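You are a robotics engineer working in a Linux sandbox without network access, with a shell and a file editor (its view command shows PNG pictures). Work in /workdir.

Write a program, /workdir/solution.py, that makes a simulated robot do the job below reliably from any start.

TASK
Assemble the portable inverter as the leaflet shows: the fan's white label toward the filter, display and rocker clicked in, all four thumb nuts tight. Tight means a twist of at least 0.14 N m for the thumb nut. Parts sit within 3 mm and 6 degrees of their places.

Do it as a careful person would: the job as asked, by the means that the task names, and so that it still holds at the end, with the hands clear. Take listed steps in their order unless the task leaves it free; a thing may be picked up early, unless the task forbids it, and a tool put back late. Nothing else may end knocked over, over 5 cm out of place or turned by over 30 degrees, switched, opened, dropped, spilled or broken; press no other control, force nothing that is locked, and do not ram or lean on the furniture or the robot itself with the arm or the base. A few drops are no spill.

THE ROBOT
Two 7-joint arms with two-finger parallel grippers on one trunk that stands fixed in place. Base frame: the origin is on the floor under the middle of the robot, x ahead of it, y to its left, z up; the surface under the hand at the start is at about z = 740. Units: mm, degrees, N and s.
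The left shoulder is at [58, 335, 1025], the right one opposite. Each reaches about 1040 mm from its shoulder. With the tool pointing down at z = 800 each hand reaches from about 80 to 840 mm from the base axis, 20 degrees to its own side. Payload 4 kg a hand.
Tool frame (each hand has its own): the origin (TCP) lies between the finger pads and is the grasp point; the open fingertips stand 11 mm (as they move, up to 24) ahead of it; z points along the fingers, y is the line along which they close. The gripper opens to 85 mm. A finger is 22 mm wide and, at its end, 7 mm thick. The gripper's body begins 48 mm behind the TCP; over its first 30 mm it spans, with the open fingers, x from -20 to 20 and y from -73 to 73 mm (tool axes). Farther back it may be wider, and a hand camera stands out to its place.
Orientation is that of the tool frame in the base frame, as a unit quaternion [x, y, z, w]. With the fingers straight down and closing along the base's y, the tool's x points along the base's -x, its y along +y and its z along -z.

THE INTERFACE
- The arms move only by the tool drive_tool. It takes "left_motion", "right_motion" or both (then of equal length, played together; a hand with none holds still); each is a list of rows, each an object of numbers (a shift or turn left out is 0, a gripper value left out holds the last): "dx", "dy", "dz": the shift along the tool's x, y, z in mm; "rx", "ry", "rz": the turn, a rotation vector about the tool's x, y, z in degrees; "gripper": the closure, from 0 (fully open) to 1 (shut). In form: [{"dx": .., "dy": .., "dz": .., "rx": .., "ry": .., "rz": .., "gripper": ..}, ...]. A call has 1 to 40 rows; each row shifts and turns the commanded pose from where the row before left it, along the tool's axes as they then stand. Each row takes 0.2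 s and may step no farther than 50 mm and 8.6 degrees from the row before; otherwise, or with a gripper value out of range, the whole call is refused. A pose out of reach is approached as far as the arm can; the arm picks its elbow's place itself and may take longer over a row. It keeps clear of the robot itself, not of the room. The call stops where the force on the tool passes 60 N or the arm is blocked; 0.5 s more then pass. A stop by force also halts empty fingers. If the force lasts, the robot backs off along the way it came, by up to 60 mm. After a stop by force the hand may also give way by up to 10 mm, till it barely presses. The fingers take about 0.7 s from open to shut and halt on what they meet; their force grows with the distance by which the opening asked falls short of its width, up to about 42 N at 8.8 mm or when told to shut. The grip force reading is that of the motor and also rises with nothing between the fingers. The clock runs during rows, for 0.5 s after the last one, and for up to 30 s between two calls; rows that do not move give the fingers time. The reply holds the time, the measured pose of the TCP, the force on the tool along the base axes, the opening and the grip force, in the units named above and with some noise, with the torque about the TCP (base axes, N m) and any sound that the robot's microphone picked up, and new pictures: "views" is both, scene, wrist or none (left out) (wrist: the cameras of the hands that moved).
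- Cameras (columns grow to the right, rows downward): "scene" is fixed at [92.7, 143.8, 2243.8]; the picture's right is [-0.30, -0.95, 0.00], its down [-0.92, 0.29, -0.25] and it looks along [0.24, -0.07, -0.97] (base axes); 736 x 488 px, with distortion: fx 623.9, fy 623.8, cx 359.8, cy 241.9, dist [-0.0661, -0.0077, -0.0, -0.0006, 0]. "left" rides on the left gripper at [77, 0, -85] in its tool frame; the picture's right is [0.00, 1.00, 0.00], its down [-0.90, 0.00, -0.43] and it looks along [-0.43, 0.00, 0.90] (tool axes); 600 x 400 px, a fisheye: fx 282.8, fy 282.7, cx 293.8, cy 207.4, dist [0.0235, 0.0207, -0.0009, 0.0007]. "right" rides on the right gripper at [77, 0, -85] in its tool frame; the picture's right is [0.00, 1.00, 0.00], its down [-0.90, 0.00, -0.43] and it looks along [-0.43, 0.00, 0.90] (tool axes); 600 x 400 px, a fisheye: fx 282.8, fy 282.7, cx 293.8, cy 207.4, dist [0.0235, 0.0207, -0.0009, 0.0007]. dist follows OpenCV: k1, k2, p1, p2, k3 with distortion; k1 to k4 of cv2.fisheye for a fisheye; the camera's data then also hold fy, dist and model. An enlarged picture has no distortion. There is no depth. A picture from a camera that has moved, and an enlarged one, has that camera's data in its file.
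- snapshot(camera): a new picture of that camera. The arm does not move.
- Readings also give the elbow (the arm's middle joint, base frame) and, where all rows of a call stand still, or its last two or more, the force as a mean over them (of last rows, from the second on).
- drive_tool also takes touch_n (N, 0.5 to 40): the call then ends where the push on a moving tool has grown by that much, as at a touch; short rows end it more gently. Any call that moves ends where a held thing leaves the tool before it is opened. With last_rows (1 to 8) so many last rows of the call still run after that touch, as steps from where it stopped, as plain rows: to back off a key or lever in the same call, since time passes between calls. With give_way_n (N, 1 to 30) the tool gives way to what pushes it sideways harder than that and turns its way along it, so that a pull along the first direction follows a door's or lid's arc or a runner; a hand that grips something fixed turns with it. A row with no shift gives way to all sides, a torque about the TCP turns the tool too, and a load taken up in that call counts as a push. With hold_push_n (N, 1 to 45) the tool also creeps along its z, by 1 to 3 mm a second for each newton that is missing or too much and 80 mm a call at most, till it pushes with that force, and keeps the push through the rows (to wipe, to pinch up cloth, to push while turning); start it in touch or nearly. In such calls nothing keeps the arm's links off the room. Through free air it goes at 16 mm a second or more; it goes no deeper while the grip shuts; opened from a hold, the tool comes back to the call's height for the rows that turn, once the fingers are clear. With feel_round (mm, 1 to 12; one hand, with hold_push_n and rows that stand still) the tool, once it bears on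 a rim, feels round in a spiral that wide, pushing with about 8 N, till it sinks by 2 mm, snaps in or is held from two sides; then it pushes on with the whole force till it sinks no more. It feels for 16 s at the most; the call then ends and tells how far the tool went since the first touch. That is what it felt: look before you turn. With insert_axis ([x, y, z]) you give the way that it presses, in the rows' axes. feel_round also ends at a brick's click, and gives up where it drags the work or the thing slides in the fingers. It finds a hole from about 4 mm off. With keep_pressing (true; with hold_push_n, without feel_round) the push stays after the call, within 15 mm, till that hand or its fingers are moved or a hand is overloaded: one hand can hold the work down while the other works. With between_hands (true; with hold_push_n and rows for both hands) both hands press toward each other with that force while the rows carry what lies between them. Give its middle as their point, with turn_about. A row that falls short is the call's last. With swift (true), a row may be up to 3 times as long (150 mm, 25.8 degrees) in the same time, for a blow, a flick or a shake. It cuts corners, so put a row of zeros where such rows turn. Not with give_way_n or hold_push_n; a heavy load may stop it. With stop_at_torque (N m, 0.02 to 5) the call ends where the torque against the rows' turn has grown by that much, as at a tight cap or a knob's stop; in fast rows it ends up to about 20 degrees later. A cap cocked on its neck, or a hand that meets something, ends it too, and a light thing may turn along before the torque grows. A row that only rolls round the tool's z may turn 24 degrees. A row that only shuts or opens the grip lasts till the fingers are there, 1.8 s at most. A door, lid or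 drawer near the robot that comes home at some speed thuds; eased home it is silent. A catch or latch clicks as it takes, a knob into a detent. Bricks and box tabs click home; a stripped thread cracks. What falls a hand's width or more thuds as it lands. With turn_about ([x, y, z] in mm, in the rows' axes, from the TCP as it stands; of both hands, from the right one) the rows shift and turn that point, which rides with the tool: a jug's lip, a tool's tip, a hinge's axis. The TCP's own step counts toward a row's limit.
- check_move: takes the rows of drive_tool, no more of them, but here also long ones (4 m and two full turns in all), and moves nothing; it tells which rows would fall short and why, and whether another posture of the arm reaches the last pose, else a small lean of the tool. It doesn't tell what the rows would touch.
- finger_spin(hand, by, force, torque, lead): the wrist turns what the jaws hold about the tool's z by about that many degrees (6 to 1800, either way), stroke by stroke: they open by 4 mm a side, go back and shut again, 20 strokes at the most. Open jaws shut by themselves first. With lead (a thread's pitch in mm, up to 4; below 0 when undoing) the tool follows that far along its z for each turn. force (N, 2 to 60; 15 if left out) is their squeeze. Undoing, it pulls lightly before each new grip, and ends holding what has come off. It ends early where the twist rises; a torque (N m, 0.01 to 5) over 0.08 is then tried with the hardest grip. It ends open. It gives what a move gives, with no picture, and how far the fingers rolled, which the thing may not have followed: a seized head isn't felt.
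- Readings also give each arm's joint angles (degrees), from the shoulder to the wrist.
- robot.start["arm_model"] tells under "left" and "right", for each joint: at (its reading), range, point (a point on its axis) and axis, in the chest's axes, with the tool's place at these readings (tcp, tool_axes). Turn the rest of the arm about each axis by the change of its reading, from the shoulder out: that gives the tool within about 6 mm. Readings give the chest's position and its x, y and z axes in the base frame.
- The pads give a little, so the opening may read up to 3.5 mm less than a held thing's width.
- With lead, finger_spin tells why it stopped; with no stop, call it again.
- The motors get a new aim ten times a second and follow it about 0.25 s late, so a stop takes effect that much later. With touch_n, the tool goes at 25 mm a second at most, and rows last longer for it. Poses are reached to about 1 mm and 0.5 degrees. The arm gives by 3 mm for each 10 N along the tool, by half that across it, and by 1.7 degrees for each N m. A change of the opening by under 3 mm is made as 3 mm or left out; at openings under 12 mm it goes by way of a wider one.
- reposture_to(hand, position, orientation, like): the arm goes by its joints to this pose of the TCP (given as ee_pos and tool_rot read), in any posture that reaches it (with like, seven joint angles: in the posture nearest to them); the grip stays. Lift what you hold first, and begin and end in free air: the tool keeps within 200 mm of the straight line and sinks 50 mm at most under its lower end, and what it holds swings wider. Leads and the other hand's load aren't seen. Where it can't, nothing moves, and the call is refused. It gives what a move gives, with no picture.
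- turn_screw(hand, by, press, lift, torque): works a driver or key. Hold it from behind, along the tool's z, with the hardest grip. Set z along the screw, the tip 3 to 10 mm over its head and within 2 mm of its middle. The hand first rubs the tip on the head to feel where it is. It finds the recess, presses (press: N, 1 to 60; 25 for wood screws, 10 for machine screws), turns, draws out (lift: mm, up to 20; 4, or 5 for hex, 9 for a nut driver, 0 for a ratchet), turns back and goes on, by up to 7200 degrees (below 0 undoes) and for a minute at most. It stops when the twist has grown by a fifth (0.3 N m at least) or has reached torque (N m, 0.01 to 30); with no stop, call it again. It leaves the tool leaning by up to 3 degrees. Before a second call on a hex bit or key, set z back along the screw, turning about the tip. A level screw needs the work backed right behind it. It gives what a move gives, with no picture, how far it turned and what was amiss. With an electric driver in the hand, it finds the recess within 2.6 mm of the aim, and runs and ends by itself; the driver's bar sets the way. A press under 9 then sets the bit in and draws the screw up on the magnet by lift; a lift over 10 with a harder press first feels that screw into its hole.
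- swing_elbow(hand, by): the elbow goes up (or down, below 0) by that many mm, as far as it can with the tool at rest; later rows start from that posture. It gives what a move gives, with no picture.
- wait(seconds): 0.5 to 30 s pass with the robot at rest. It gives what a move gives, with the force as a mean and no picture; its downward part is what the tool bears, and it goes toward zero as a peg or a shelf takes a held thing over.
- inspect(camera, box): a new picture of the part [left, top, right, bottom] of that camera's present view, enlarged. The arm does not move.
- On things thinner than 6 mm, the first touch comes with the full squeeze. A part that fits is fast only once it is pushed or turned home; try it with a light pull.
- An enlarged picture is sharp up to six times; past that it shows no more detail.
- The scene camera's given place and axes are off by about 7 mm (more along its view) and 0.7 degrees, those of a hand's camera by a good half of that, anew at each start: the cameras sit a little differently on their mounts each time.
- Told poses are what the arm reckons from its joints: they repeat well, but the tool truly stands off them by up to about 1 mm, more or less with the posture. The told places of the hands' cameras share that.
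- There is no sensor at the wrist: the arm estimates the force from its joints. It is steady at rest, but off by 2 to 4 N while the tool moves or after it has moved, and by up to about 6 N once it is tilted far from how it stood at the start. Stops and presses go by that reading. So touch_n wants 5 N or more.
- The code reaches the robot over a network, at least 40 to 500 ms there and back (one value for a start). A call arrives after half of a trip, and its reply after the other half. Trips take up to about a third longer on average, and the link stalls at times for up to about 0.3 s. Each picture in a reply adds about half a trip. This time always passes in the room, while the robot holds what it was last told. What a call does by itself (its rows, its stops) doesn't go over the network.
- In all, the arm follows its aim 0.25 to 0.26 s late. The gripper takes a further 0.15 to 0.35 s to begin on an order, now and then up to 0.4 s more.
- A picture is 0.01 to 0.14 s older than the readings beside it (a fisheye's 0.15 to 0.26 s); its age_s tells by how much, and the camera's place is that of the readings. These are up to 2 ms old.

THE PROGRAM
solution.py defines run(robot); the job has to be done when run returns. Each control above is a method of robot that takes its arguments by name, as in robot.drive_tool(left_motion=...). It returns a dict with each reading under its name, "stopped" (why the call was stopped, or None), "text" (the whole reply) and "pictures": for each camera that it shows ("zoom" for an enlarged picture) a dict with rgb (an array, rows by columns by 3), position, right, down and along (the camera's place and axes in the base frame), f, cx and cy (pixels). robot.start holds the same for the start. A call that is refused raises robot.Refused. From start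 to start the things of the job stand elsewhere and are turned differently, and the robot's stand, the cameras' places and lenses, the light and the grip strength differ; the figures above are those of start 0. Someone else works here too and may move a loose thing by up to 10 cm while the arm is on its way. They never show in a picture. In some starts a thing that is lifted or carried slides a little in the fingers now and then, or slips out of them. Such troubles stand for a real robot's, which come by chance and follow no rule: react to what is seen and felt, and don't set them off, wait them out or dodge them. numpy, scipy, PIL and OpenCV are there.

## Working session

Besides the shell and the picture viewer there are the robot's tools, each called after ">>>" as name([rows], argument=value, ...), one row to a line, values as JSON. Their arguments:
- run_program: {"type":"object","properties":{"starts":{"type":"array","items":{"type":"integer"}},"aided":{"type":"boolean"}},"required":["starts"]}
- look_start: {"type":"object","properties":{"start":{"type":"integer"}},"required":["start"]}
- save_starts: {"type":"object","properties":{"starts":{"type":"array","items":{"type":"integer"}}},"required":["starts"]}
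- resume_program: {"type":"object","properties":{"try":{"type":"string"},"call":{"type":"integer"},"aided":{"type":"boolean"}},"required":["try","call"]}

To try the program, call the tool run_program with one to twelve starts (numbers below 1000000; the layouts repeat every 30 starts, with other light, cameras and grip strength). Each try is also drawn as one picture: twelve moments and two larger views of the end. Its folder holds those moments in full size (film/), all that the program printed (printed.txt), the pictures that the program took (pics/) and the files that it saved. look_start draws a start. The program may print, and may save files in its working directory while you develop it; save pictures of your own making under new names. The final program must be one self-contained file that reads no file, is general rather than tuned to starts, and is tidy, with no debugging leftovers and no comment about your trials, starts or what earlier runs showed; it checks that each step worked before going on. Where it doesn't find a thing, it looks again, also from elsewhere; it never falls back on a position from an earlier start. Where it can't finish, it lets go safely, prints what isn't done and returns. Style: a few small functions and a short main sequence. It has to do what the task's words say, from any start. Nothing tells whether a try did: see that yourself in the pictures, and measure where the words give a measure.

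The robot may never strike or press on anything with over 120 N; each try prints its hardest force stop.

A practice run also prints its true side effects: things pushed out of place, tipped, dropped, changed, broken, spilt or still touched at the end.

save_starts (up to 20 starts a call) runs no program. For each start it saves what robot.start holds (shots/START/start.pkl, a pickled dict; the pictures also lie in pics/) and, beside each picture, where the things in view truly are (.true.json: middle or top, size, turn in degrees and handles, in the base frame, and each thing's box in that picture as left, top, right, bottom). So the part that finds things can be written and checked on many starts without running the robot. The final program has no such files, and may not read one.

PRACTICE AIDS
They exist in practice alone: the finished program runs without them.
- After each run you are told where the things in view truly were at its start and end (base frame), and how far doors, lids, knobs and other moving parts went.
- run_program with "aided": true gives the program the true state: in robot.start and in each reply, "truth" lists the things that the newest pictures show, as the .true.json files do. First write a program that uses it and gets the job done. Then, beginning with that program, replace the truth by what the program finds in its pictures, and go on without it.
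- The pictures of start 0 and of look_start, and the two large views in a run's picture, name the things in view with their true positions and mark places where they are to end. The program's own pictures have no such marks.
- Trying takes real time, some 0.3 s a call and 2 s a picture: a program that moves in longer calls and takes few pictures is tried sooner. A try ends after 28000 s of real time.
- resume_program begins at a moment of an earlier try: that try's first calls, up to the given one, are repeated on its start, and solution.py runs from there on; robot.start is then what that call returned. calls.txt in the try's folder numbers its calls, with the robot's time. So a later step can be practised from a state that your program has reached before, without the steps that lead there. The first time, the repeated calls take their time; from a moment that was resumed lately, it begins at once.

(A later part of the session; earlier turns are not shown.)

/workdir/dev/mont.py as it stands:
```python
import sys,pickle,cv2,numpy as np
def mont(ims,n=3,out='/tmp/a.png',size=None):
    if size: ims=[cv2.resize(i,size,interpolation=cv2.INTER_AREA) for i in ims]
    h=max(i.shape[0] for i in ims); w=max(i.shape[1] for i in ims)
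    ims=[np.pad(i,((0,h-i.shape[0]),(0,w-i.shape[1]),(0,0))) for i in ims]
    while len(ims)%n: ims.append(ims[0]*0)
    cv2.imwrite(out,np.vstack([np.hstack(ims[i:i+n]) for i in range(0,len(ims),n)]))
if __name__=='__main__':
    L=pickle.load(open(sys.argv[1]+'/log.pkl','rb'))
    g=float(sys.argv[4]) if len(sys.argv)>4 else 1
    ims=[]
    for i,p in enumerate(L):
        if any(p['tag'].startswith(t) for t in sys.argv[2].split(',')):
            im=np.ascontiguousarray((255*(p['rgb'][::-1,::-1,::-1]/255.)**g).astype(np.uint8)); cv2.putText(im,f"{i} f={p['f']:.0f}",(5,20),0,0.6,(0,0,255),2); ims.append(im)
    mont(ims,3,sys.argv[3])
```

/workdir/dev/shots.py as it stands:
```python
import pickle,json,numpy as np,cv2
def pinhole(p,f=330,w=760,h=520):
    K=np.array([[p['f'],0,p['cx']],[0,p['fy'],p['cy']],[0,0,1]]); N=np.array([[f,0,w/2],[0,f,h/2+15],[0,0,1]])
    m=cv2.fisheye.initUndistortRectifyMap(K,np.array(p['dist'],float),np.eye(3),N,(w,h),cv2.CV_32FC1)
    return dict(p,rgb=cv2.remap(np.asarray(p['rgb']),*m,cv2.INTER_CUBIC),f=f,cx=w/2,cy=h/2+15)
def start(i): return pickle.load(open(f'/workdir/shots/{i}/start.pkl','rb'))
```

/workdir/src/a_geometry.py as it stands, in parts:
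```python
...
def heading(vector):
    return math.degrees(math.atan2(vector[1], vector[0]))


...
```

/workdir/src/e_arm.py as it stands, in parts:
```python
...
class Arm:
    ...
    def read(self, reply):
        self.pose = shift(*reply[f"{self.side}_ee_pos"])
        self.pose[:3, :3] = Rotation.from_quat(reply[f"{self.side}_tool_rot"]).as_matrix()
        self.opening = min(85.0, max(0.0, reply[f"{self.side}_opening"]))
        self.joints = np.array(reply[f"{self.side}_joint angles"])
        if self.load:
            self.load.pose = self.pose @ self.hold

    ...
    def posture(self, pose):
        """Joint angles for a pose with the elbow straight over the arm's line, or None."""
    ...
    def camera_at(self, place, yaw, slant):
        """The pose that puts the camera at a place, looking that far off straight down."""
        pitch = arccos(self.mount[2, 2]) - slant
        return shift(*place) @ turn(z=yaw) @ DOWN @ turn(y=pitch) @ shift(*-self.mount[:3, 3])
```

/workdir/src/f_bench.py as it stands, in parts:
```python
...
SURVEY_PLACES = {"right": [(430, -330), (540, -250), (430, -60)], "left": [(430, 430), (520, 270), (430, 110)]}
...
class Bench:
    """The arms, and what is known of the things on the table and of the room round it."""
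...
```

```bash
        if apart(arm.aim, arm.parking)[0] > 3:
            self.travel(arm, arm.parking)
            arm.open_to(85)

    def choose_parking(self, arm):
        """A place at the arm's own side, from where its camera watches the chassis."""
        x, y, z = self.chassis.centre
        place = max(x - 230, 330), max(y + 390 * arm.sign, self.wall_y + 140), z + 330
        sight = self.chassis.centre - place
        arm.parking = arm.camera_at(place, heading(sight), arccos(-unit(sight)[2]))

    def overlook(self, arm, point, yaws=range(0, 360, 20)):
        """Takes the hand to where its camera looks down on a point."""
        def effort(pose):
            joints = arm.posture(pose)
            if joints is None or gap(pose, hand_shape(85), self.room) < 10:
                return math.inf
            return np.abs(joints - arm.joints).max() + 2 * arccos(-pose[2, 2])

        poses = [arm.camera_at(point + (turn(z=yaw) @ turn(y=-slant))[:3, 2] * 300, yaw, slant)
                 for yaw in yaws for slant in (25, 40)]
        self.travel(arm, min(poses, key=effort))

    # ---- looking

    def sweep(self, arm, offset=(0, 0)):
        """Wide views of the arm's half of the table."""
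        views, side = [], np.sign(arm.joints[6]) * arm.sign
        for x, y in np.add(SURVEY_PLACES[arm.side], (offset[0], offset[1] * arm.sign)):
            self.travel(arm, arm.camera_at((x, y, 1215), heading((x + 50, y - arm.shoulder[1])) + 22 * side, 16))
            arm.open_to(85)
            views.append(arm.inspect(WIDE_BOX))
        arm.table_tint = table_tint(views)
        for view in views:
            view.table_tint = arm.table_tint
        return views

    def calibrate(self, arm, views):
        """Finds the camera's true place on the hand, and corrects the views for it."""
        if self.chassis.pose is None:
            self.search(self.chassis, Survey(views), 0.15)
        if self.chassis.pose is None:
            raise Trouble("the chassis is not in sight")
        close, before = [], arm.mount_error
        for turned in (0, 70):
            yaw = heading(-arm.pose[:, 0])
            self.overlook(arm, self.chassis.centre, [yaw + a * (turned + more) for a in SIDES for more in (0, 20, 40, 60)])
            close.append(arm.view(self.chassis.centre, 160))
        pads = [arm.inspect(box, with_fingers=True) for box in PAD_BOXES]
        guess, self.chassis.pose = self.chassis.pose, None
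        error = mount_error(pads, arm.pose, close, self.chassis.shape, guess)
        arm.mount_error, self.chassis.pose = before @ error, guess
        for view in views:
            view.pose = view.pose @ error

    def spans(self, thing, pose, mm):
        """How far to look for a thing; one that lies level stays level."""
        degrees = min(15, 40 * mm / thing.shape.radius)
        lowest = apply(pose, thing.shape.corners)[:, 2].min()
        level = pose[2, 2] > 0.9999 and abs(lowest - TABLE_Z) < 0.1
        return flat(mm, degrees) if level else free(mm, 2 * degrees)

    def check(self, thing, views, pose, mm):
        return recognise(views, thing.shape, pose, self.spans(thing, pose, mm), self.pairs(thing))

    def search(self, thing, survey, least=SEEN):
        """Looks for a thing in the stand, then lying in each of its ways on the table."""
        taken = footprint(self.pairs(thing))
        if thing.shape.radius < 100:
            taken |= GRID[..., 0] > ndimage.grey_closing(self.far_edge(survey), 70)
        stand, best = self.named("stand")[0], Fit(None, least)
        slots = [stand.pose @ slot for slot in STAND_SLOTS.get(thing.name, []) if stand.pose is not None]
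        for guesses in [slots, *(survey.guesses(thing.shape, rest, taken, 3) for rest in thing.shape.rests)]:
            fits = [self.check(thing, survey.views, guess, 2 if guesses is slots else 8) for guess in guesses]
            best = max([best, *fits], key=lambda found: found.support)
            if best.support > 0.5:
                break
        thing.pose = best.pose

    def far_edge(self, survey):
        """For each y of the grid, the x where the open table ends."""
        table = ndimage.binary_opening(survey.bare > 0.5, iterations=3) | footprint(self.pairs(), 12)
        return np.where(table, GRID[..., 0], 0).max(0) * (table.sum(0) > 30)

    def map_room(self, survey):
        """Takes all beyond the open table for something tall, and its right edge for a wall."""
        edge, ys, beyond = self.far_edge(survey), GRID[0, :, 1], Shape()
        self.bare, self.wall_y = survey.bare > 0.5, ys[np.flatnonzero(edge)[0]]
        beyond.solid((0, 1300), (-900, self.wall_y + 5), (0, 2000))
        for i in range(0, len(ys), 10):
            beyond.solid((edge[i:i + 10].min(), 1300), (ys[i], ys[i] + 10 * CELL), (0, TABLE_Z + 270))
        self.room = [(np.eye(4), beyond)]

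    def survey(self):
        """Finds all things anew; for those that are missing it looks again from elsewhere."""
        views = []
        for offset in ((0, 0), (40, -50), (-60, -25)):
            for arm in self.arms:
                swept = self.sweep(arm, offset)
                if not arm.mount_error[:3, 3].any():
                    self.calibrate(arm, swept)
                    arm.parking = swept[0].pose @ inverse(arm.mount @ arm.mount_error)
                self.park(arm)
                views += swept
            survey = Survey(views)
            for thing in self.things:
                if thing.pose is not None:
                    found = self.check(thing, views, thing.pose, 12)
                    thing.pose = found.pose if found.support > 0.45 else None
            for thing in self.things:
                if thing.pose is None:
                    self.search(thing, survey)
            self.map_room(survey)
            if all(thing.pose is not None for thing in self.things):
                break
        if self.chassis.pose is None:
            raise Trouble("the chassis is not in sight")
        for arm in self.arms:
            self.choose_parking(arm)

    def refit(self, thing, views, spans, hands=()):
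        """Measures a thing that should be about where it was."""
        others = self.pairs(thing) + [arm.bodies()[0] for arm in hands]
        found = fit(views, thing.shape, thing.pose, spans, others)
        if found.support * likeness(views, thing.shape, found.pose, others) < SEEN:
            raise Trouble(f"the {thing.name} is not where it should be")
        thing.pose = found.pose


E
cat > src/g_plan.py <<'E'
# ---------------------------------------------------------------- choosing grips

PLAY = 9  # the fingers come and go this much wider than the thing
APPROACH = 28


@dataclass(eq=False)
class Grip:
    pose: np.ndarray  # of the tool, in the thing's frame
    width: float
    cost: float


@dataclass
class Hold:
    """A grip by an arm on a thing at a pose."""
    arm: Arm
    grip: Grip
    pose: np.ndarray
    lean: np.ndarray
    cost: float


@functools.cache
def grips_of(shape):
    """All grips on the shape's pinches, from every side where the hand clears the shape."""
    grips = []
    for pinch, angle, side in itertools.product(shape.pinches, range(0, 360, 15), SIDES):
        closing = side * np.eye(3)[pinch.axis]
        along = turn(*closing * angle)[:3, (pinch.axis + 1) % 3]
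        slant = math.radians(45 - abs(angle % 90 - 45))
        depth = (pinch.depth - 11 * math.sin(slant)) / math.cos(slant)
        pose = shift(*(pinch.point + along * (depth - tip_z(pinch.width))))
        pose[:3, :3] = np.stack([np.cross(closing, along), closing, along], 1)
        if gap(pose, open_hand(pinch.width), [(np.eye(4), shape)]) > 0.5:
            for same in (symmetry @ pose for symmetry in shape.symmetries):
                if not any(np.abs(same - grip.pose).max() < 0.01 for grip in grips):
                    grips.append(Grip(same, pinch.width, pinch.cost))
    return grips


def open_hand(width):
    return hand_shape(min(85, round(width + PLAY)))


def crowding(bench, arm, tool, width, thing):
    """A cost for the neighbours of an open hand; inf where it doesn't fit."""
    hand, other = open_hand(width), bench.other(arm)
    if gap(tool, hand, [(np.eye(4), bench.table)]) < 0.3 or gap(tool, hand, [(other.parking, hand_shape(85))]) < 15:
        return math.inf
    obstacles = bench.pairs(thing) + bench.room
    clearance = gap(tool, hand, obstacles, 8)
    if clearance < 0.3 or gap(tool @ shift(z=-APPROACH), hand, obstacles, 1) < 0.3:
        return math.inf
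    return (8 - clearance) / 2


def holds_at(bench, thing, poses, among=None, headroom=50, most_tilt=62, leans=(0,)):
    """For each arm and grip, the cheapest hold on the thing at any of these poses."""
    holds = {}
    for arm, grip in itertools.product(bench.arms, grips_of(thing.shape)) if among is None else among:
        options = []
        for pose, lean in itertools.product(poses, leans):
            tilt = arccos(-pose[2, :3] @ grip.pose[:3, 2])
            if tilt <= most_tilt:
                leaning = shift(z=18) @ turn(x=lean) @ shift(z=-18)
                tool = pose @ grip.pose @ leaning
                strain = max(arm.strain(tool), arm.strain(shift(z=headroom) @ tool))
                options.append(Hold(arm, grip, pose, leaning, grip.cost / 2 + strain + (tilt / 15) ** 1.5 + abs(lean)))
        for hold in sorted((hold for hold in options if hold.cost < math.inf), key=lambda hold: hold.cost):
            hold.cost += crowding(bench, arm, hold.pose @ grip.pose @ hold.lean, grip.width, thing)
            if hold.cost < math.inf:
                holds[arm, grip] = hold
                break
    return holds


def best_carry(takes, gives):
    """The cheapest (cost, take, give) with one arm and grip, or None."""
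    def carry(take, give):
        first, last = (take.arm.posture(hold.pose @ hold.grip.pose @ hold.lean) for hold in (take, give))
        travel = np.abs(last - first).max() / 120 + np.abs(first - take.arm.joints).max() / 300
        return take.cost + give.cost + travel, take, give

    return min((carry(takes[key], gives[key]) for key in takes if key in gives), key=lambda way: way[0], default=None)


def cheapest(holds, count):
    """The best few holds of each arm."""
    ranked = sorted(holds, key=lambda key: holds[key].cost)
    return {key: holds[key] for side in ("right", "left") for key in [key for key in ranked if key[0].side == side][:count]}


def free_spots(bench, thing, rest):
    """Poses for the thing on the open table, the roomy ones between the arms first."""
    open_table = (bench.bare | footprint([(thing.pose, thing.shape)], 6)) & ~footprint(bench.pairs(thing))
    room = ndimage.distance_transform_edt(open_table) * CELL
    merit = 4 * np.minimum(room, 70) - np.linalg.norm(GRID - (430, 0), axis=2)
    for _ in range(8):
        place = GRID[np.unravel_index(merit.argmax(), merit.shape)]
        merit[np.linalg.norm(GRID - place, axis=2) < 60] = -np.inf
        poses = [thing.shape.lying(rest, *place, yaw) for yaw in range(0, 360 // len(thing.shape.symmetries), 30)]
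        yield [pose for pose in poses if open_table[footprint([(pose, thing.shape)], 9)].all()]


def best_relay(bench, thing, takes, gives):
    """A carry to a spot on the table from where another carry reaches the goal, or None."""
    takes, gives = cheapest(takes, 16), cheapest(gives, 8)
    for poses in free_spots(bench, thing, thing.shape.rests[0]):
        relays = []
        for pose in poses:
            second = best_carry(holds_at(bench, thing, [pose], gives), gives)
            first = second and best_carry(takes, holds_at(bench, thing, [pose], takes))
            if first:
                relays.append((first[0] + second[0], *first[1:]))
        if relays:
            return min(relays, key=lambda way: way[0])
    return None


def meeting_pose(bench, thing, take, give):
    """The (cost, pose) of the thing in the air at which both arms reach their grips best."""
    def cost(pose):
        tools = [(hold.arm, pose @ hold.grip.pose) for hold in (take, give)]
        wrists_apart = sum(arm.sign * apply(tool, (0, 0, -WRIST_TO_TCP))[1] for arm, tool in tools)
        if wrists_apart < 260:
            return math.inf
        return sum(arm.strain(tool) + arm.strain(tool @ shift(z=-90)) + 3 * (1 + tool[2, 2]) ** 2 for arm, tool in tools)

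    turns = Rotation.random(500, 0).as_rotvec(degrees=True)
    poses = [shift(x, 0, 1010) @ turn(*spin) @ shift(*-thing.shape.middle) for x in (430, 520) for spin in turns]
    return min(((cost(pose), pose) for pose in poses), key=lambda meeting: meeting[0])


def best_handover(bench, thing, takes, gives):
    """The cheapest (take, give, meeting pose) with two different arms, or None."""
    def clearance(take, give):
        return gap(take.grip.pose, open_hand(take.grip.width), [(give.grip.pose, open_hand(give.grip.width))], 12)

    pairs = [(take.cost + give.cost - clearance(take, give) / 3, take, give) for take in takes.values()
             for give in cheapest(gives, 8).values() if take.arm is not give.arm and clearance(take, give) > 4]
    for _, take, give in sorted(pairs, key=lambda pair: pair[0])[:12]:
        cost, pose = meeting_pose(bench, thing, take, give)
        if cost < 12:
            return take, give, pose
    return None


E
cat > src/h_steps.py <<'E'
# ---------------------------------------------------------------- handling things

def close_on(arm, thing, grip):
    arm.open_to(grip.width - 10)
    if not grip.width - 4 < arm.opening < grip.width + 2:
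        raise Trouble(f"the fingers did not close on the {thing.name}")
    arm.load, arm.grip, arm.hold = thing, grip, inverse(grip.pose)


def let_go(arm):
    """Opens a little and backs off."""
    arm.load = None
    arm.open_to(arm.grip.width + PLAY)
    arm.move_to(arm.aim @ shift(z=-APPROACH), 10)


def reach_for(bench, thing, hold, spans):
    """Closes in on a thing that the hand is facing, looking at it on the way, and grips it."""
    arm, tool = hold.arm, hold.grip.pose @ hold.lean
    bench.refit(thing, [arm.view(thing.centre, thing.shape.radius + 25)], spans(8))
    arm.open_to(hold.grip.width + PLAY)
    arm.move_to(thing.pose @ tool @ shift(z=-APPROACH), 18)
    bench.refit(thing, [arm.view(thing.centre, thing.shape.radius + 12)], spans(3))
    arm.move_to(thing.pose @ tool @ shift(z=3 - APPROACH))
    arm.feel_to(thing.pose @ tool, 4)
    if apart(arm.pose, thing.pose @ tool)[0] > 1.5:
        raise Trouble(f"something is in the way of the {thing.name}")
    close_on(arm, thing, hold.grip)


def pick_up(bench, thing, take):
    arm = take.arm
    bench.park(bench.other(arm))
    bench.travel(arm, thing.pose @ take.grip.pose @ take.lean @ shift(z=-APPROACH))
    reach_for(bench, thing, take, lambda mm: bench.spans(thing, thing.pose, mm))
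    bench.bare |= footprint([(thing.pose, thing.shape)], 9) & ndimage.binary_fill_holes(bench.bare)
    arm.move_to(shift(z=35) @ arm.aim, 7)


def measure_load(bench, arm, views, mm):
    """Finds how the thing sits in the fingers now."""
    bench.refit(arm.load, views, free(mm, 2.5 * mm))
    arm.hold = inverse(arm.pose) @ arm.load.pose


def put_down(bench, arm, pose):
    thing = arm.load
    bench.travel(arm, pose @ inverse(arm.hold))
    measure_load(bench, arm, [arm.view(thing.centre, thing.shape.radius + 15)], 5)
    arm.move_to(shift(z=25) @ pose @ inverse(arm.hold), 15)
    arm.feel_to(shift(z=-0.5) @ pose @ inverse(arm.hold))
    if thing.pose[2, 3] > pose[2, 3] + 3:
        raise Trouble(f"something lies where the {thing.name} was to go")
    let_go(arm)
    thing.pose = pose


def hand_over(bench, giver, give, meeting):
    thing, taker = giver.load, give.arm
    bench.travel(giver, meeting @ inverse(giver.hold))
    measure_load(bench, giver, [giver.view(thing.centre, thing.shape.radius + 15)], 5)
    bench.travel(taker, thing.pose @ give.grip.pose @ shift(z=-90))
    reach_for(bench, thing, give, lambda mm: (mm, mm, mm, 0, 0, 0))
    let_go(giver)
    giver.move_to(giver.aim @ shift(z=-60))
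    bench.park(giver)


def fetch(bench, thing, goals, **limits):
    """Gets the thing into a hand that can bring it to one of the goals; returns that hold."""
    for _ in range(3):
        if thing.pose is None:
            raise Trouble(f"the {thing.name} is not in sight")
        gives = holds_at(bench, thing, goals, **limits)
        takes = holds_at(bench, thing, [thing.pose]) or holds_at(bench, thing, [thing.pose], leans=(5, -5, 10, -10))
        if not takes or not gives:
            raise Trouble(f"no hand gets at the {thing.name} and its place")
        if carry := best_carry(takes, gives):
            pick_up(bench, thing, carry[1])
            return carry[2]
        if carry := best_relay(bench, thing, takes, gives):
            pick_up(bench, thing, carry[1])
            put_down(bench, carry[2].arm, carry[2].pose)
            continue
        handover = best_handover(bench, thing, takes, gives)
        spots = (holds_at(bench, thing, poses) for poses in free_spots(bench, thing, thing.shape.rests[0]))
        detour = handover or next(filter(None, (best_handover(bench, thing, takes, holds) for holds in spots)), None)
        if not detour:
            break
        take, give, meeting = detour
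        pick_up(bench, thing, take)
        hand_over(bench, take.arm, give, meeting)
        if handover:
            return give
        put_down(bench, give.arm, give.pose)
    raise Trouble(f"the {thing.name} can't be taken the right way round")


# ---------------------------------------------------------------- the job

@dataclass
class Seat:
    name: str
    pose: np.ndarray  # in the chassis
    entry: float  # how far above its seat the part first meets something
    short: float = 0.0  # how far above its seat the part is let go


COVER_TOP = 84.0
SEATS = [Seat("rail", shift(-8.03, 39.15, FLOOR_Z), 14),
         Seat("rail", shift(-8.03, -39.15, FLOOR_Z) @ turn(z=180), 14),
         Seat("fan", shift(96.33, 0, FLOOR_Z), 14),
         Seat("filter", shift(112.4, 0, FLOOR_Z), 14, 8),
         Seat("board", shift(-8.03, 0, 11), 13),
         Seat("outlet", shift(-STUD_X, 0, FLOOR_Z), 77),
         Seat("louvre", shift(STUD_X, 0, FLOOR_Z), 77),
         Seat("cover", shift(0, 0, COVER_TOP - 77.44), 77),
         Seat("display", shift(-80.25, 0, COVER_TOP - 11.1), 12),
         Seat("rocker", shift(80.2, 0, COVER_TOP - 11.1), 12),
         *(Seat("nut", shift(a * STUD_X, b * STUD_Y, COVER_TOP), 9, 4) for a, b in ((1, 1), (-1, -1), (1, -1), (-1, 1)))]


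def side_view(bench, arm, point, radius):
    """The parked hand's view, matched to where the working hand sees the chassis; [] if unclear."""
    view, chassis = bench.other(arm).view(point, radius), bench.chassis
    view.block(*arm.bodies()[0])
    found = fit([view], chassis.shape, chassis.pose, flat(6, 1), bench.pairs(chassis))
    view.pose = chassis.pose @ inverse(found.pose) @ view.pose
    return [view] if found.support > 0.4 else []


def line_up(bench, arm, seat, place):
    """Brings the held part to just over its place in the chassis, by sight."""
    thing, chassis = arm.load, bench.chassis
    if seat.name == "cover":  # it hides the chassis from straight above
        bench.travel(arm, shift(*-170 * np.sign(chassis.pose[0, 1]) * chassis.pose[:2, 1]) @ chassis.pose @ place @ inverse(arm.hold))
    else:
        bench.travel(arm, chassis.pose @ place @ inverse(arm.hold))
    bench.refit(chassis, [arm.view(chassis.centre, 150)], flat(10, 4))
    for height in (95 - place[2, 3] + 12, seat.entry + 4, seat.entry + 4, seat.entry + 4):
        view = arm.view(thing.centre, thing.shape.radius + 30)
        low = thing.pose[2, 3] < TABLE_Z + place[2, 3] + seat.entry + 8
        if low and seat.name != "cover":
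            bench.refit(chassis, [view], flat(1.5, 0))
        measure_load(bench, arm, [view, *side_view(bench, arm, (thing.centre + chassis.centre) / 2, 130)], 2 if low else 5)
        goal = shift(z=height) @ chassis.pose @ place
        off = np.abs(apply(goal, thing.shape.corners) - apply(thing.pose, thing.shape.corners)).max()
        arm.move_to(goal @ inverse(arm.hold), 12)
        if not low:
            arm.feel_to(shift(z=seat.entry + 4) @ chassis.pose @ place @ inverse(arm.hold), 5)
        if off < 1:
            return


def lower(bench, arm, seat, place):
    """Lowers the held part into its place; tells how far above its seat it stopped."""
    goal = bench.chassis.pose @ place
    if not arm.feel_to(shift(z=seat.entry - 6) @ goal @ inverse(arm.hold), 1.5):
        if seat.entry < 20 or not arm.feel_to(shift(z=12) @ goal @ inverse(arm.hold), 4):
            arm.feel_to(shift(z=seat.short or -1) @ goal @ inverse(arm.hold), 1.5)
    return arm.load.pose[2, 3] - goal[2, 3]


def seat_error(bench, arm, thing, place):
    """Looks at a part that was let go; tells how far its corners are off sideways and upward."""
    views = [arm.view(thing.centre, thing.shape.radius + 20), *side_view(bench, arm, thing.centre, 110)]
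    bench.refit(thing, views, (2, 2, 8, 4, 4, 4))
    off = apply(thing.pose, thing.shape.corners) - apply(bench.chassis.pose @ place, thing.shape.corners)
    return np.linalg.norm(off.mean(0)[:2]), off[:, 2].max()


def mount(bench, seat):
    chassis = bench.chassis
    goal = chassis.pose @ seat.pose
    thing = min(bench.named(seat.name), key=lambda it: math.inf if it.pose is None else apart(it.pose, goal)[0])
    goals = [shift(z=seat.short) @ goal @ symmetry for symmetry in thing.shape.symmetries]
    give = fetch(bench, thing, goals, headroom=max(seat.entry, 95 - seat.pose[2, 3]) + 15, most_tilt=1 if seat.name == "nut" else 62)
    arm, place = give.arm, inverse(chassis.pose) @ shift(z=-seat.short) @ give.pose
    line_up(bench, arm, seat, place)
    height = lower(bench, arm, seat, place)
    print("HEIGHT", seat.name, height)
    if seat.name in ("display", "rocker"):
        arm.feel_to(shift(z=-12 - height) @ arm.aim, 1, 35)
    if seat.name == "nut":
        arm.load = None
        for _ in range(3):
            reply = arm.call("finger_spin", hand=arm.side, by=1800, lead=0.8, torque=0.2)
            if "twist" in reply["text"].split("time_s")[0] and "tight" in reply["text"]:
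                break
    let_go(arm)
    arm.open_to(60)
    print("ERROR", seat.name, seat_error(bench, arm, thing, place))
    chassis.shape = chassis.shape.joined(thing.shape, seat.pose)
    if seat.name == "cover":
        chassis.shape.marks = thing.shape.marks + [*seat.pose[:3, 3], 0, 0, 0, 0]
    bench.things.remove(thing)


def run(robot):
    bench = Bench(robot)
    bench.survey()
    for seat in SEATS:
        mount(bench, seat)
    for arm in bench.arms:
        bench.park(arm)
E
python - <<'E'
s=open('/workdir/src/c_edges.py').read()
a=s.index('        for blocker_pose, shape in blockers:'); b=s.index('    @property\n    def eye')
s=s[:a]+'''
    def block(self, pose, shape):
        """Marks what the shape hides as out of sight."""
        for corners in apply(pose, shape.corners).reshape(-1, 8, 3):
            if ((corners - self.eye) @ self.pose[:3, 2]).min() > 1:
                cv2.fillConvexPoly(self.open, cv2.convexHull(self.project(corners).astype(np.int32)), 0)

'''+s[b:]
s=s.replace('picture, pose, blockers=(), table_tint=None','picture, pose, table_tint=None').replace("its camera's pose, and the (pose, shape) pairs that block the sight.","with its camera's pose and the tints that the table has in it.")
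open('/workdir/src/c_edges.py','w').write(s)
s=open('/workdir/src/e_arm.py').read()
s=s.replace('''        fingers = [] if with_fingers else [(self.pose, finger_shape(round(self.opening)))]
        return View(picture, camera_pose(picture) @ self.mount_error, fingers, self.table_tint)
''','''        view = View(picture, camera_pose(picture) @ self.mount_error, self.table_tint)
        if not with_fingers:
            view.block(self.pose, finger_shape(round(self.opening)))
        return view
''')
open('/workdir/src/e_arm.py','w').write(s)
s=open('/workdir/src/d_find.py').read()
s=s.replace('yield scores[peak], shape.lying','yield shape.lying')
open('/workdir/src/d_find.py','w').write(s)
E
cat > dev/hook.py <<'E'


# ======================= DEV HOOKS
import sys, os, time, pickle, traceback, re
np.set_printoptions(precision=2, suppress=True, linewidth=200)
def V6(T): return np.r_[T[:3,3], rotation_of(T)]
class Dev: n=0; t=0; bench=None; k=0; truth={}
class Spy:
    def __init__(s, robot): s.r=robot; s.start=robot.start; s.Refused=robot.Refused
    def __getattr__(s, name):
        def call(**k):
            r=getattr(s.r,name)(**k); Dev.n+=1; Dev.t=r.get('time_s',Dev.t)
            h=k.get('hand') or ('left' if 'left_motion' in k else 'right' if 'right_motion' in k else None)
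            extra=' | '.join(l for l in r['text'].split('\n') if l and not re.match(r'(time_s|left_|right_|chest)',l))
            if h:
                rows=k.get(h+'_motion'); o={a:b for a,b in k.items() if not a.endswith('motion') and a not in('hand','position','orientation','like')}
                print(f"  #{Dev.n} t={Dev.t} {name[:6]} {h[0]} {len(rows) if rows else ''} {o or ''} p={r[h+'_ee_pos']} F={r[h+'_contact_force']} op={r[h+'_opening']}/{r[h+'_grasp_force']}", np.round(r[h+'_joint angles']).astype(int) if name[0]=='r' else '', 'STOP '+r['stopped'] if r['stopped'] else '', extra[:300])
            elif name=='wait' and 'sound' in r['text']: print('  wait',extra[:200])
            return r
        return call
def overlay(view,items,g=0.7,others=()):
    im=np.ascontiguousarray((255*(view.image[...,::-1]/255)**g).astype('u1'))
    for k,(pose,shape) in enumerate(items):
        P,W=marks_from(view,shape,pose); s=visible_marks(view,shape,pose,others)
        a=view.project(P[s]); t=unit(view.project(P[s]+0.1*W[s])-a)
        for u,v in zip(a,t): cv2.line(im,tuple(((u-2.5*v)*16).astype(int)),tuple(((u+2.5*v)*16).astype(int)),[(0,0,255),(0,255,0),(255,0,255),(0,255,255)][k%4],1,cv2.LINE_AA,4)
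    return np.ascontiguousarray(im[::-1,::-1])
def wrap(owner,name):
    def deco(f):
        if owner is None: old=globals()[name]; globals()[name]=lambda *a,**k:f(old,*a,**k)
        else: old=getattr(owner,name); setattr(owner,name,lambda *a,**k:f(old,*a,**k))
    return deco
@wrap(Arm,'inspect')
def _(old,arm,*a,**k):
    v=old(arm,*a,**k); v.n=Dev.n
    with open('views.pkl','ab') as f: pickle.dump(dict(n=Dev.n,side=arm.side,pose=v.pose,f=v.focal,c=v.centre,tint=v.table_tint,tool=arm.pose,opening=arm.opening,err=arm.mount_error,box=a[0]),f)
    return v
@wrap(None,'fit')
def _(old,views,shape,pose,spans,others=()):
    f=old(views,shape,pose,spans,others); who=sys._getframe(2).f_code.co_name
    if who not in('recognise','mount_error'):
        name=next((t.name for t in Dev.bench.things if t.shape is shape),'?'); m=shift(*shape.middle)
        print(f"  FIT {who} {name} v{[v.n for v in views]} s={f.support:.2f} c={likeness(views,shape,f.pose,others):.2f} n={[int(visible_marks(v,shape,f.pose,others).sum()) for v in views]} d={V6(inverse(pose@m)@f.pose@m)}")
        for v in views: cv2.imwrite(f'ov/{v.n:03d}_{name}.jpg',overlay(v,[(f.pose,shape)],others=others))
        with open('fits.pkl','ab') as o: pickle.dump(dict(name=name,views=[(v.n,v.pose,np.packbits(v.open>0)) for v in views],pose=pose,spans=spans,found=f.pose,others=[(p,s.boxes) for p,s in others]),o)
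    return f
@wrap(Bench,'check')
def _(old,b,thing,views,pose,*a):
    f=old(b,thing,views,pose,*a); print(f"   check {thing.name} {apply(f.pose,thing.shape.middle).round()} {f.support:.2f}"); return f
@wrap(None,'mount_error')
def _(old,*a):
    try: e=old(*a); print('MOUNT',V6(e)); return e
    finally: print('MOUNTINFO',getattr(mount_error,'info',None))
@wrap(Bench,'__init__')
def _(old,b,robot): old(b,robot); Dev.bench=b
@wrap(Bench,'map_room')
def _(old,b,survey):
    old(b,survey)
    print('SURVEY',Dev.n,'wall',b.wall_y,[(t.name,None if t.pose is None else t.centre.round().astype(int).tolist()) for t in b.things])
    for v in survey.views: cv2.imwrite(f'ov/{v.n:03d}_survey.jpg',overlay(v,b.pairs()))
def state(b):
    return dict(things=[(t.name,t.pose) for t in b.things],bare=b.bare,wall=b.wall_y,room=b.room[0][1].boxes,arms=[dict(mount_error=a.mount_error,table_tint=a.table_tint,parking=a.parking,aim=a.aim,mount=a.mount,joints=a.joints,lens={k:a.lens[k] for k in('f','cx','cy')}) for a in b.arms])
@wrap(None,'mount')
def _(old,b,seat):
    i=[s is seat for s in SEATS].index(True)
    print(f'== STEP {i} {seat.name} call={Dev.n} t={Dev.t} real={time.time()-Dev.t0:.0f} cpu={time.process_time():.0f}')
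    pickle.dump(state(b),open(f'state_{Dev.n}.pkl','wb')); return old(b,seat)
@wrap(None,'pick_up')
def _(old,b,thing,take):
    T=thing.pose@take.grip.pose@take.lean
    print(f'TAKE {thing.name} {take.arm.side} w={take.grip.width} tilt={arccos(-T[2,2]):.0f} cost={take.cost:.1f}'); return old(b,thing,take)
@wrap(None,'run')
def _(old,robot):
    out=sys.stdout; sys.stdout=open('log.txt','w',buffering=1); os.makedirs('ov',exist_ok=True); Dev.t0=time.time(); cv2.setNumThreads(1)
    try: old(Spy(robot))
    except Exception: traceback.print_exc(file=sys.stdout); print(traceback.format_exc()[-250:],file=out)
    print(f'== END call={Dev.n} t={Dev.t} real={time.time()-Dev.t0:.0f} cpu={time.process_time():.0f}')
E
cat > build.sh <<'E'
#!/bin/sh
# ./build.sh dev|final
cd /workdir
if [ "$1" = final ]; then cat src/*.py | grep -v '#DEV' > solution.py; else cat src/*.py dev/hook.py $2 > solution.py; fi
python -m py_compile solution.py && wc -l solution.py
E
chmod +x build.sh; ./build.sh dev
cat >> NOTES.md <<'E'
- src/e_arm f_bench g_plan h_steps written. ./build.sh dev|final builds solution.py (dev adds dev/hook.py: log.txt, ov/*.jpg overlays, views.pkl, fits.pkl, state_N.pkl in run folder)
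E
python - <<'E'
exec(open('/workdir/dev/lib.py').read())
from shots import start
class R: start=start(0)
b=Bench(R)
for a in b.arms:
    print(V6(inverse(a.pose)@a.pose_at(a.joints)))
    for s in (1,-1):
      for x,y in SURVEY_PLACES[a.side]:
        for o in ((0, 0), (40, -50), (-60, -25)):
            X,Y=x+o[0],y+o[1]*a.sign
            T=a.camera_at((X,Y,1215),heading((X+50,Y-a.shoulder[1]))+22*s,16); q=a.posture(T)
            if q is None or o==(0,0): print(X,Y,q,q is not None and np.round(apart(a.pose_at(q),T),2))
E
```

```text
1572 solution.py
[-11.42   1.85   5.6   -0.02   0.04   0.02]
430 -330 [   5.12   22.75   -0.     65.4     2.77  100.85 -162.82] [0. 0.]
540 -250 None False
580 -200 None False
430 -60 [  39.14   38.37   -0.     39.08    2.13  111.74 -167.15] [0. 0.]
470 -10 None False
370 -35 None False
430 -330 [ -5.1   22.76  -0.    65.39  -2.77 100.85 162.79] [0. 0.]
540 -250 None False
580 -200 None False
430 -60 [ 30.53  36.72  -0.    42.11  -3.92 109.79 155.77] [0. 0.]
470 -10 None False
[-9.98 -0.38  3.7   0.05 -0.02  0.04]
430 430 [-19.34  24.93   0.    61.92  -2.41 102.33 165.24] [0. 0.]
520 270 [  2.91  38.58   0.    38.57  -3.3  111.8  160.12] [0. 0.]
560 220 None False
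430 110 [ 25.    31.62   0.    50.97  -3.75 106.16 156.85] [0. 0.]
470 60 None False
430 430 [  -9.44   24.34    0.     62.84    3.25  101.74 -159.91] [0. 0.]
520 270 None False
560 220 None False
430 110 [  34.01   32.9     0.     48.77    2.16  107.58 -166.9 ] [0. 0.]
470 60 None False
370 85 None False
```

```bash
cd /workdir && wc -l src/*.py && sed -i 's/^SURVEY_PLACES.*/SURVEY_PLACES = {"right": [(400, -330), (520, -240), (400, -60)], "left": [(400, 430), (520, 260), (400, 110)]}/; s/(x, y, 1215), heading((x + 50, y - arm.shoulder\[1\])) + 22 \* side, 16)/(x, y, 1190), heading((x - 60, y - arm.shoulder[1])) + 26 * side, 20)/' src/f_bench.py && ./build.sh dev && python - <<'E'
exec(open('/workdir/dev/lib.py').read())
from shots import start
class R: start=start(0)
b=Bench(R)
for a in b.arms:
    for s in (1,-1):
      for x,y in SURVEY_PLACES[a.side]:
        for o in ((0, 0), (40, -50), (-60, -25)):
            X,Y=x+o[0],y+o[1]*a.sign
            T=a.camera_at((X,Y,1190),heading((X-60,Y-a.shoulder[1]))+26*s,20); q=a.posture(T)
            if q is None: print(X,Y,q)
E
```

```text
  167 src/a_geometry.py
  255 src/b_models.py
  222 src/c_edges.py
  146 src/d_find.py
  136 src/e_arm.py
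  216 src/f_bench.py
  148 src/g_plan.py
  205 src/h_steps.py
 1495 total
1572 solution.py
560 -190 None
560 -190 None
```

>>> run_program(starts=[100,104], aided=true)

```text
start 100: the program ran to its end; ended at 233 s after 107 calls; force stops 0; side effects: iv rail is still touched; picture: runs/008_start100/film.png
truly, at the start (base frame, mm): inverter chassis middle [573.0, -15.0, 786.0], turned -100.0 degrees; board rail middle [423.0, 15.0, 749.0], turned -96.0 degrees; board rail middle [357.0, -4.0, 749.0], turned 98.0 degrees; tested circuit board middle [429.0, 273.0, 764.0], turned -160.0 degrees; case fan middle [477.0, -216.0, 770.0], turned -73.0 degrees; air filter middle [588.0, -251.0, 777.0], turned -91.0 degrees; louvred end plate middle [495.0, -398.0, 750.0], turned 175.0 degrees; outlet end plate middle [589.0, -200.0, 785.0], turned -91.0 degrees; inverter cover middle [590.0, 308.0, 795.0], turned -92.0 degrees; thumb nut middle [414.0, -180.0, 746.0], turned 113.0 degrees; thumb nut middle [502.0, -276.0, 746.0], turned -81.0 degrees; thumb nut middle [341.0, -197.0, 746.0], turned 91.0 degrees; thumb nut middle [401.0, -247.0, 746.0], turned -83.0 degrees; display module middle [403.0, -459.0, 749.0], turned 130.0 degrees; power rocker middle [344.0, -310.0, 751.0], turned -21.0 degrees; plate stand middle [588.0, -251.0, 758.0], turned -91.0 degrees
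truly, at the end (base frame, mm): inverter chassis middle [573.0, -15.0, 786.0], turned -100.0 degrees; board rail middle [613.0, -14.0, 755.0], turned -100.0 degrees; board rail middle [536.0, 0.0, 772.0], turned 80.0 degrees; tested circuit board middle [429.0, 273.0, 764.0], turned -160.0 degrees; case fan middle [477.0, -216.0, 770.0], turned -73.0 degrees; air filter middle [588.0, -251.0, 777.0], turned -91.0 degrees; louvred end plate middle [495.0, -398.0, 750.0], turned 175.0 degrees; outlet end plate middle [589.0, -200.0, 785.0], turned -91.0 degrees; inverter cover middle [590.0, 308.0, 795.0], turned -92.0 degrees; thumb nut middle [414.0, -180.0, 746.0], turned 113.0 degrees; thumb nut middle [502.0, -276.0, 746.0], turned -81.0 degrees; thumb nut middle [341.0, -197.0, 746.0], turned 91.0 degrees; thumb nut middle [401.0, -247.0, 746.0], turned -83.0 degrees; display module middle [403.0, -459.0, 749.0], turned 130.0 degrees; power rocker middle [344.0, -310.0, 751.0], turned -21.0 degrees; plate stand middle [588.0, -251.0, 758.0], turned -91.0 degrees
.refit(chassis, [view], flat(1.5, 0))
    ~~~~~~~~~~~^^^^^^^^^^^^^^^^^^^^^^^^^^^^^^^
  File "solution.py", line 1139, in refit
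    raise Trouble(f"the {thing.name} is not where it should be")
<run_path>.Trouble: the chassis is not where it should be

start 104: the program ran to its end; ended at 19 s after 12 calls; force stops 0; side effects: none; picture: runs/008_start104/film.png
truly, at the start (base frame, mm): inverter chassis middle [565.0, 143.0, 786.0], turned -87.0 degrees; board rail middle [449.0, 127.0, 749.0], turned 99.0 degrees; board rail middle [344.0, 141.0, 749.0], turned -79.0 degrees; tested circuit board middle [396.0, 412.0, 764.0], turned -178.0 degrees; case fan middle [385.0, -69.0, 770.0], turned -103.0 degrees; air filter middle [575.0, -129.0, 777.0], turned -75.0 degrees; louvred end plate middle [347.0, -213.0, 750.0], turned 144.0 degrees; outlet end plate middle [562.0, -79.0, 785.0], turned -75.0 degrees; inverter cover middle [648.0, 507.0, 795.0], turned -44.0 degrees; thumb nut middle [435.0, -192.0, 746.0], turned -120.0 degrees; thumb nut middle [423.0, -6.0, 746.0], turned -144.0 degrees; thumb nut middle [435.0, -127.0, 746.0], turned 45.0 degrees; thumb nut middle [346.0, -336.0, 746.0], turned 119.0 degrees; display module middle [520.0, -400.0, 749.0], turned -176.0 degrees; power rocker middle [572.0, -298.0, 751.0], turned -156.0 degrees; plate stand middle [575.0, -129.0, 758.0], turned -75.0 degrees
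truly, at the end (base frame, mm): inverter chassis middle [565.0, 143.0, 786.0], turned -87.0 degrees; board rail middle [449.0, 127.0, 749.0], turned 99.0 degrees; board rail middle [344.0, 141.0, 749.0], turned -79.0 degrees; tested circuit board middle [396.0, 412.0, 764.0], turned -178.0 degrees; case fan middle [385.0, -69.0, 770.0], turned -103.0 degrees; air filter middle [575.0, -129.0, 777.0], turned -75.0 degrees; louvred end plate middle [347.0, -213.0, 750.0], turned 144.0 degrees; outlet end plate middle [562.0, -79.0, 785.0], turned -75.0 degrees; inverter cover middle [648.0, 507.0, 795.0], turned -44.0 degrees; thumb nut middle [435.0, -192.0, 746.0], turned -120.0 degrees; thumb nut middle [423.0, -6.0, 746.0], turned -144.0 degrees; thumb nut middle [435.0, -127.0, 746.0], turned 45.0 degrees; thumb nut middle [346.0, -336.0, 746.0], turned 119.0 degrees; display module middle [520.0, -400.0, 749.0], turned -176.0 degrees; power rocker middle [572.0, -298.0, 751.0], turned -156.0 degrees; plate stand middle [575.0, -129.0, 758.0], turned -75.0 degrees

    arm.move_to(self.raised(arm, pose))
    ~~~~~~~~~~~^^^^^^^^^^^^^^^^^^^^^^^^
  File "solution.py", line 890, in move_to
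    raise Trouble(f"the {self.side} arm was stopped: {stopped}")
<run_path>.Trouble: the right arm was stopped: it fell short
```

```bash
cd /workdir && head -12 runs/008_start104/log.txt | cut -c1-260; echo; grep -v '^  #' runs/008_start100/log.txt | awk '/check/{printf "%s%s ", ($2!=p?"\n"$2" ":""), $NF; p=$2; next}{print}' | cut -c1-420 | grep -v '^   \|File'; sed -n '/STEP 0/,/STEP 1/p' runs/008_start100/log.txt | grep '^  #' | cut -c1-260
```

```text
  #1 t=1.1 drive_ r 2  p=[451.9, -246.7, 1038.6] F=[0.5, 2.5, 0.6] op=85.3/0.0   right joints allow a turn about the tool's z of: [350.0, -70.0]
  #2 t=4.4 repost r   p=[462.5, -360.7, 1097.8] F=[-0.7, -0.5, -0.2] op=85.3/0.0 [ -7  16  -1  78  -2  91 160]  
  #5 t=7.8 repost r   p=[587.1, -257.5, 1097.2] F=[-1.4, 0.5, 0.7] op=85.3/0.1 [  5  36  -3  46  -1 102 157]  
  #8 t=11.2 repost r   p=[467.3, -44.8, 1097.8] F=[-1.2, 0.6, 0.8] op=85.3/0.0 [ 33  30  -1  57  -1  98 158]  
   check chassis [564. 146. 786.] 0.64
   check chassis [563. 160. 786.] 0.25
   check chassis [544. 141. 786.] 0.26
  #11 t=16.6 repost r   p=[464.6, -83.8, 971.6] F=[-0.6, 1.0, 0.5] op=85.3/0.1 [ 29  27  -3  86   1  68 160]  
  #12 t=18.8 drive_ r 10  p=[503.0, 61.7, 971.7] F=[-4.7, -23.6, -1.1] op=85.3/0.0   right hand out of reach, approached as far as the arm can: row 8 (row 8: the arm would meet the other arm; short by 21.0 mm and 0.0 degrees) | right joints allow a turn about 
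Traceback (most recent call last):
  File "solution.py", line 1570, in _
    try: old(Spy(robot))


chassis 0.73 0.27 0.32 MOUNT [-0.3   0.29  1.7   0.25  0.22 -0.23]
MOUNTINFO ([0.91, 0.86, 0.88], np.float64(0.47))
MOUNT [-2.8   4.07  5.03  0.24  0.07  0.36]
MOUNTINFO ([0.91, 0.86, 0.86], np.float64(0.48))
0.71 
cover 0.33 0.69 0.40 
board 0.64 0.34 0.37 
stand 0.64 0.25 0.26 
outlet 0.59 0.18 
filter 0.83 
rail 0.71 0.69 0.39 0.69 0.39 0.38 
fan 0.76 0.48 0.43 
display 0.76 0.56 0.28 
louvre 0.26 0.01 0.87 0.34 0.19 
rocker 0.51 0.18 0.14 
nut 0.66 0.82 0.49 0.66 0.49 0.44 0.49 0.44 0.32 0.67 0.65 0.64 0.49 0.44 0.32 0.65 0.64 0.66 SURVEY 47 wall -579.0 [('chassis', [573, -17, 786]), ('cover', [590, 306, 794]), ('board', [428, 271, 764]), ('stand', [587, -253, 758]), ('outlet', [590, -200, 781]), ('filter', [586, -253, 780]), ('rail', [422, 13, 749]), ('rail', [356, -5, 749]), ('fan', [477, -217, 770]), ('display', [403, -461, 750]), ('louvre', [494, -
== STEP 0 rail call=47 t=89.6 real=102 cpu=30
TAKE rail right w=16.2 tilt=0 cost=0.0
  FIT refit rail v[51] s=0.89 c=0.99 n=[180] d=[-1.43  1.32  0.    0.    0.    0.06]
  FIT refit rail v[55] s=0.91 c=0.98 n=[144] d=[-0.39 -0.16  0.    0.    0.    0.  ]
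  FIT refit chassis v[63] s=0.87 c=0.94 n=[231] d=[-1.13 -0.17 -0.    0.    0.    0.03]
  FIT side_view chassis v[67] s=0.78 c=0.43 n=[542] d=[ 1.66  0.33 -0.    0.    0.    0.06]
  FIT refit rail v[65, 67] s=0.77 c=0.98 n=[99, 211] d=[-0.01 -0.01  0.81  0.11 -0.14 -0.15]
  FIT refit chassis v[71] s=0.82 c=0.83 n=[30] d=[-0.19  0.16 -0.    0.    0.    0.  ]
  FIT side_view chassis v[73] s=0.79 c=0.51 n=[538] d=[ 1.76  0.36 -0.    0.    0.    0.04]
  FIT refit rail v[71, 73] s=0.77 c=0.96 n=[98, 153] d=[ 0.02  0.27 -0.45 -0.26  0.07  0.01]
HEIGHT rail 0.013014546790145687
  FIT side_view chassis v[83] s=0.76 c=0.36 n=[352] d=[ 1.62  0.52 -0.    0.    0.    0.06]
  FIT refit rail v[81, 83] s=0.76 c=0.99 n=[149, 145] d=[ 0.05  0.09  0.35  0.66 -0.18 -0.01]
ERROR rail (np.float64(0.319139800318558), np.float64(0.6721650029146531))
== STEP 1 rail call=83 t=189.6 real=195 cpu=33
TAKE rail right w=16.2 tilt=0 cost=0.0
  FIT refit rail v[87] s=0.89 c=0.99 n=[181] d=[ 0.6  -1.13  0.    0.    0.    0.64]
  FIT refit rail v[91] s=0.90 c=0.98 n=[142] d=[ 0.23 -0.27  0.    0.    0.   -0.02]
  FIT refit chassis v[99] s=0.85 c=0.99 n=[203] d=[ 0.51  0.01 -0.    0.    0.    0.04]
  FIT side_view chassis v[103] s=0.77 c=0.90 n=[427] d=[ 1.2   0.19 -0.    0.    0.    0.02]
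  FIT refit rail v[101, 103] s=0.73 c=0.95 n=[99, 139] d=[-0.52 -0.19  0.18  1.31 -0.03 -0.04]
  FIT refit chassis v[107] s=0.00 c=0.97 n=[8] d=[ 0.  0. -0.  0.  0. -0.]
Traceback (most recent call last):
<run_path>.Trouble: the chassis is not where it should be
== END call=107 t=231.7 real=241 cpu=34
  #48 t=128.4 repost l   p=[397.7, 280.2, 1077.5] F=[1.4, -0.5, 1.0] op=85.2/0.1 [-12  -4   5 111 -30  68 -93]  
  #49 t=135.7 repost r   p=[421.4, 12.7, 890.4] F=[0.5, -1.9, -2.0] op=85.2/0.0 [43 34 -1 89  0 56 40]  
  #52 t=140.3 drive_ r 1  p=[421.6, 12.7, 890.6] F=[1.2, -1.0, -0.7] op=25.7/0.0   right joints allow a turn about the tool's z of: [260.0, -180.0]
  #53 t=142.4 drive_ r 6  p=[423.0, 14.0, 794.2] F=[1.2, -0.7, -0.2] op=25.7/0.1   right joints allow a turn about the tool's z of: [260.0, -180.0]
  #56 t=145.9 drive_ r 1  p=[422.4, 14.8, 791.1] F=[1.2, 1.6, -1.3] op=25.7/0.1   right joints allow a turn about the tool's z of: [260.0, -180.0]
  #57 t=148.3 drive_ r 7 {'touch_n': 8.0} p=[422.7, 14.9, 765.7] F=[0.1, 1.4, -0.8] op=25.7/0.1   right joints allow a turn about the tool's z of: [270.0, -180.0]
  #58 t=150.1 drive_ r 1  p=[422.6, 14.7, 765.7] F=[1.0, 1.7, -0.7] op=16.1/34.9   right joints allow a turn about the tool's z of: [270.0, -180.0]
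  #59 t=152.1 drive_ r 5  p=[422.5, 14.9, 801.2] F=[1.0, -0.5, 1.3] op=16.1/34.7   right joints allow a turn about the tool's z of: [260.0, -180.0]
  #60 t=154.1 drive_ r 5  p=[422.7, 14.1, 906.8] F=[0.0, -0.4, -0.2] op=16.1/34.6   right joints allow a turn about the tool's z of: [260.0, -180.0]
  #61 t=156.8 repost r   p=[612.6, -16.1, 905.8] F=[1.1, -0.7, -1.9] op=16.1/34.4 [29 52 -1 51  1 77 50]  
  #68 t=165.8 drive_ r 3  p=[613.1, -15.1, 871.8] F=[-0.5, 0.3, -0.5] op=16.1/34.4   right joints allow a turn about the tool's z of: [250.0, -140.0]
  #69 t=170.2 drive_ r 17 {'touch_n': 8.0} p=[612.9, -14.7, 788.7] F=[-1.3, 0.8, 0.4] op=16.1/34.0   right joints allow a turn about the tool's z of: [250.0, -150.0]
  #74 t=176.3 drive_ r 1  p=[613.0, -14.7, 789.0] F=[-1.2, 0.7, 0.5] op=16.1/34.8   right joints allow a turn about the tool's z of: [250.0, -150.0]
  #75 t=178.7 drive_ r 7 {'touch_n': 8.0} p=[612.4, -13.9, 778.9] F=[-0.4, -0.3, 0.4] op=16.1/34.8   right joints allow a turn about the tool's z of: [250.0, -150.0]
  #76 t=181.0 drive_ r 6 {'touch_n': 8.0} p=[612.5, -14.1, 771.6] F=[0.8, -0.9, 4.7] op=16.1/34.3   right joints allow a turn about the tool's z of: [250.0, -150.0]
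  #77 t=182.6 drive_ r 1  p=[612.5, -14.1, 770.6] F=[0.4, -1.6, 0.3] op=24.8/0.0   right joints allow a turn about the tool's z of: [250.0, -150.0]
  #78 t=184.1 drive_ r 3  p=[612.0, -14.2, 798.6] F=[1.1, 0.5, 0.1] op=24.8/0.1   right joints allow a turn about the tool's z of: [250.0, -150.0]
  #79 t=185.9 drive_ r 1  p=[612.0, -14.2, 798.5] F=[1.0, 0.6, 0.1] op=60.1/0.1   right joints allow a turn about the tool's z of: [250.0, -150.0]
```

```bash
cd /workdir && cat > dev/ov.py <<'E'
import sys,glob,cv2,os
sys.path.insert(0,'/workdir/dev')
from mont import mont
run=glob.glob(f'/workdir/runs/{sys.argv[1]}')[0]; ims=[]
for a in sys.argv[2:]:
    for f in sorted(glob.glob(f'{run}/ov/{a}*.jpg')) or sorted(glob.glob(f'{run}/pics/{a}*.png')) or sorted(glob.glob(f'{run}/{a}')):
        im=cv2.imread(f); cv2.putText(im,os.path.basename(f)[:-4],(5,25),0,0.9,(0,255,255),2); ims.append(im)
s=int(os.environ.get('S',420)); mont(ims,min(len(ims),4 if len(ims)!=6 else 3),size=(s,s*ims[0].shape[0]//ims[0].shape[1]))
E
python dev/ov.py 008_start100 063 065 067_ch 071_ch 073_rail 107 004 007; grep 'check nut' runs/008_start100/log.txt | head -9; ls runs/008_start100/pics | sed -n '7,12p'; head -5 runs/008_start100/calls.txt
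```

```text
   check nut [ 791. -156.  746.] 0.66
   check nut [ 502. -277.  746.] 0.82
   check nut [690. 224. 746.] 0.49
   check nut [ 791. -156.  746.] 0.66
   check nut [690. 224. 746.] 0.49
   check nut [715. 231. 746.] 0.44
   check nut [690. 224. 746.] 0.49
   check nut [715. 231. 746.] 0.44
   check nut [ 293. -565.  746.] 0.32
005_zoom.json
005_zoom.png
009_zoom.json
009_zoom.png
014_zoom.json
014_zoom.png
1 1.2 s drive_tool
2 6.2 s reposture_to
3 7.6 s wait
4 8.1 s inspect
5 10.8 s reposture_to
```

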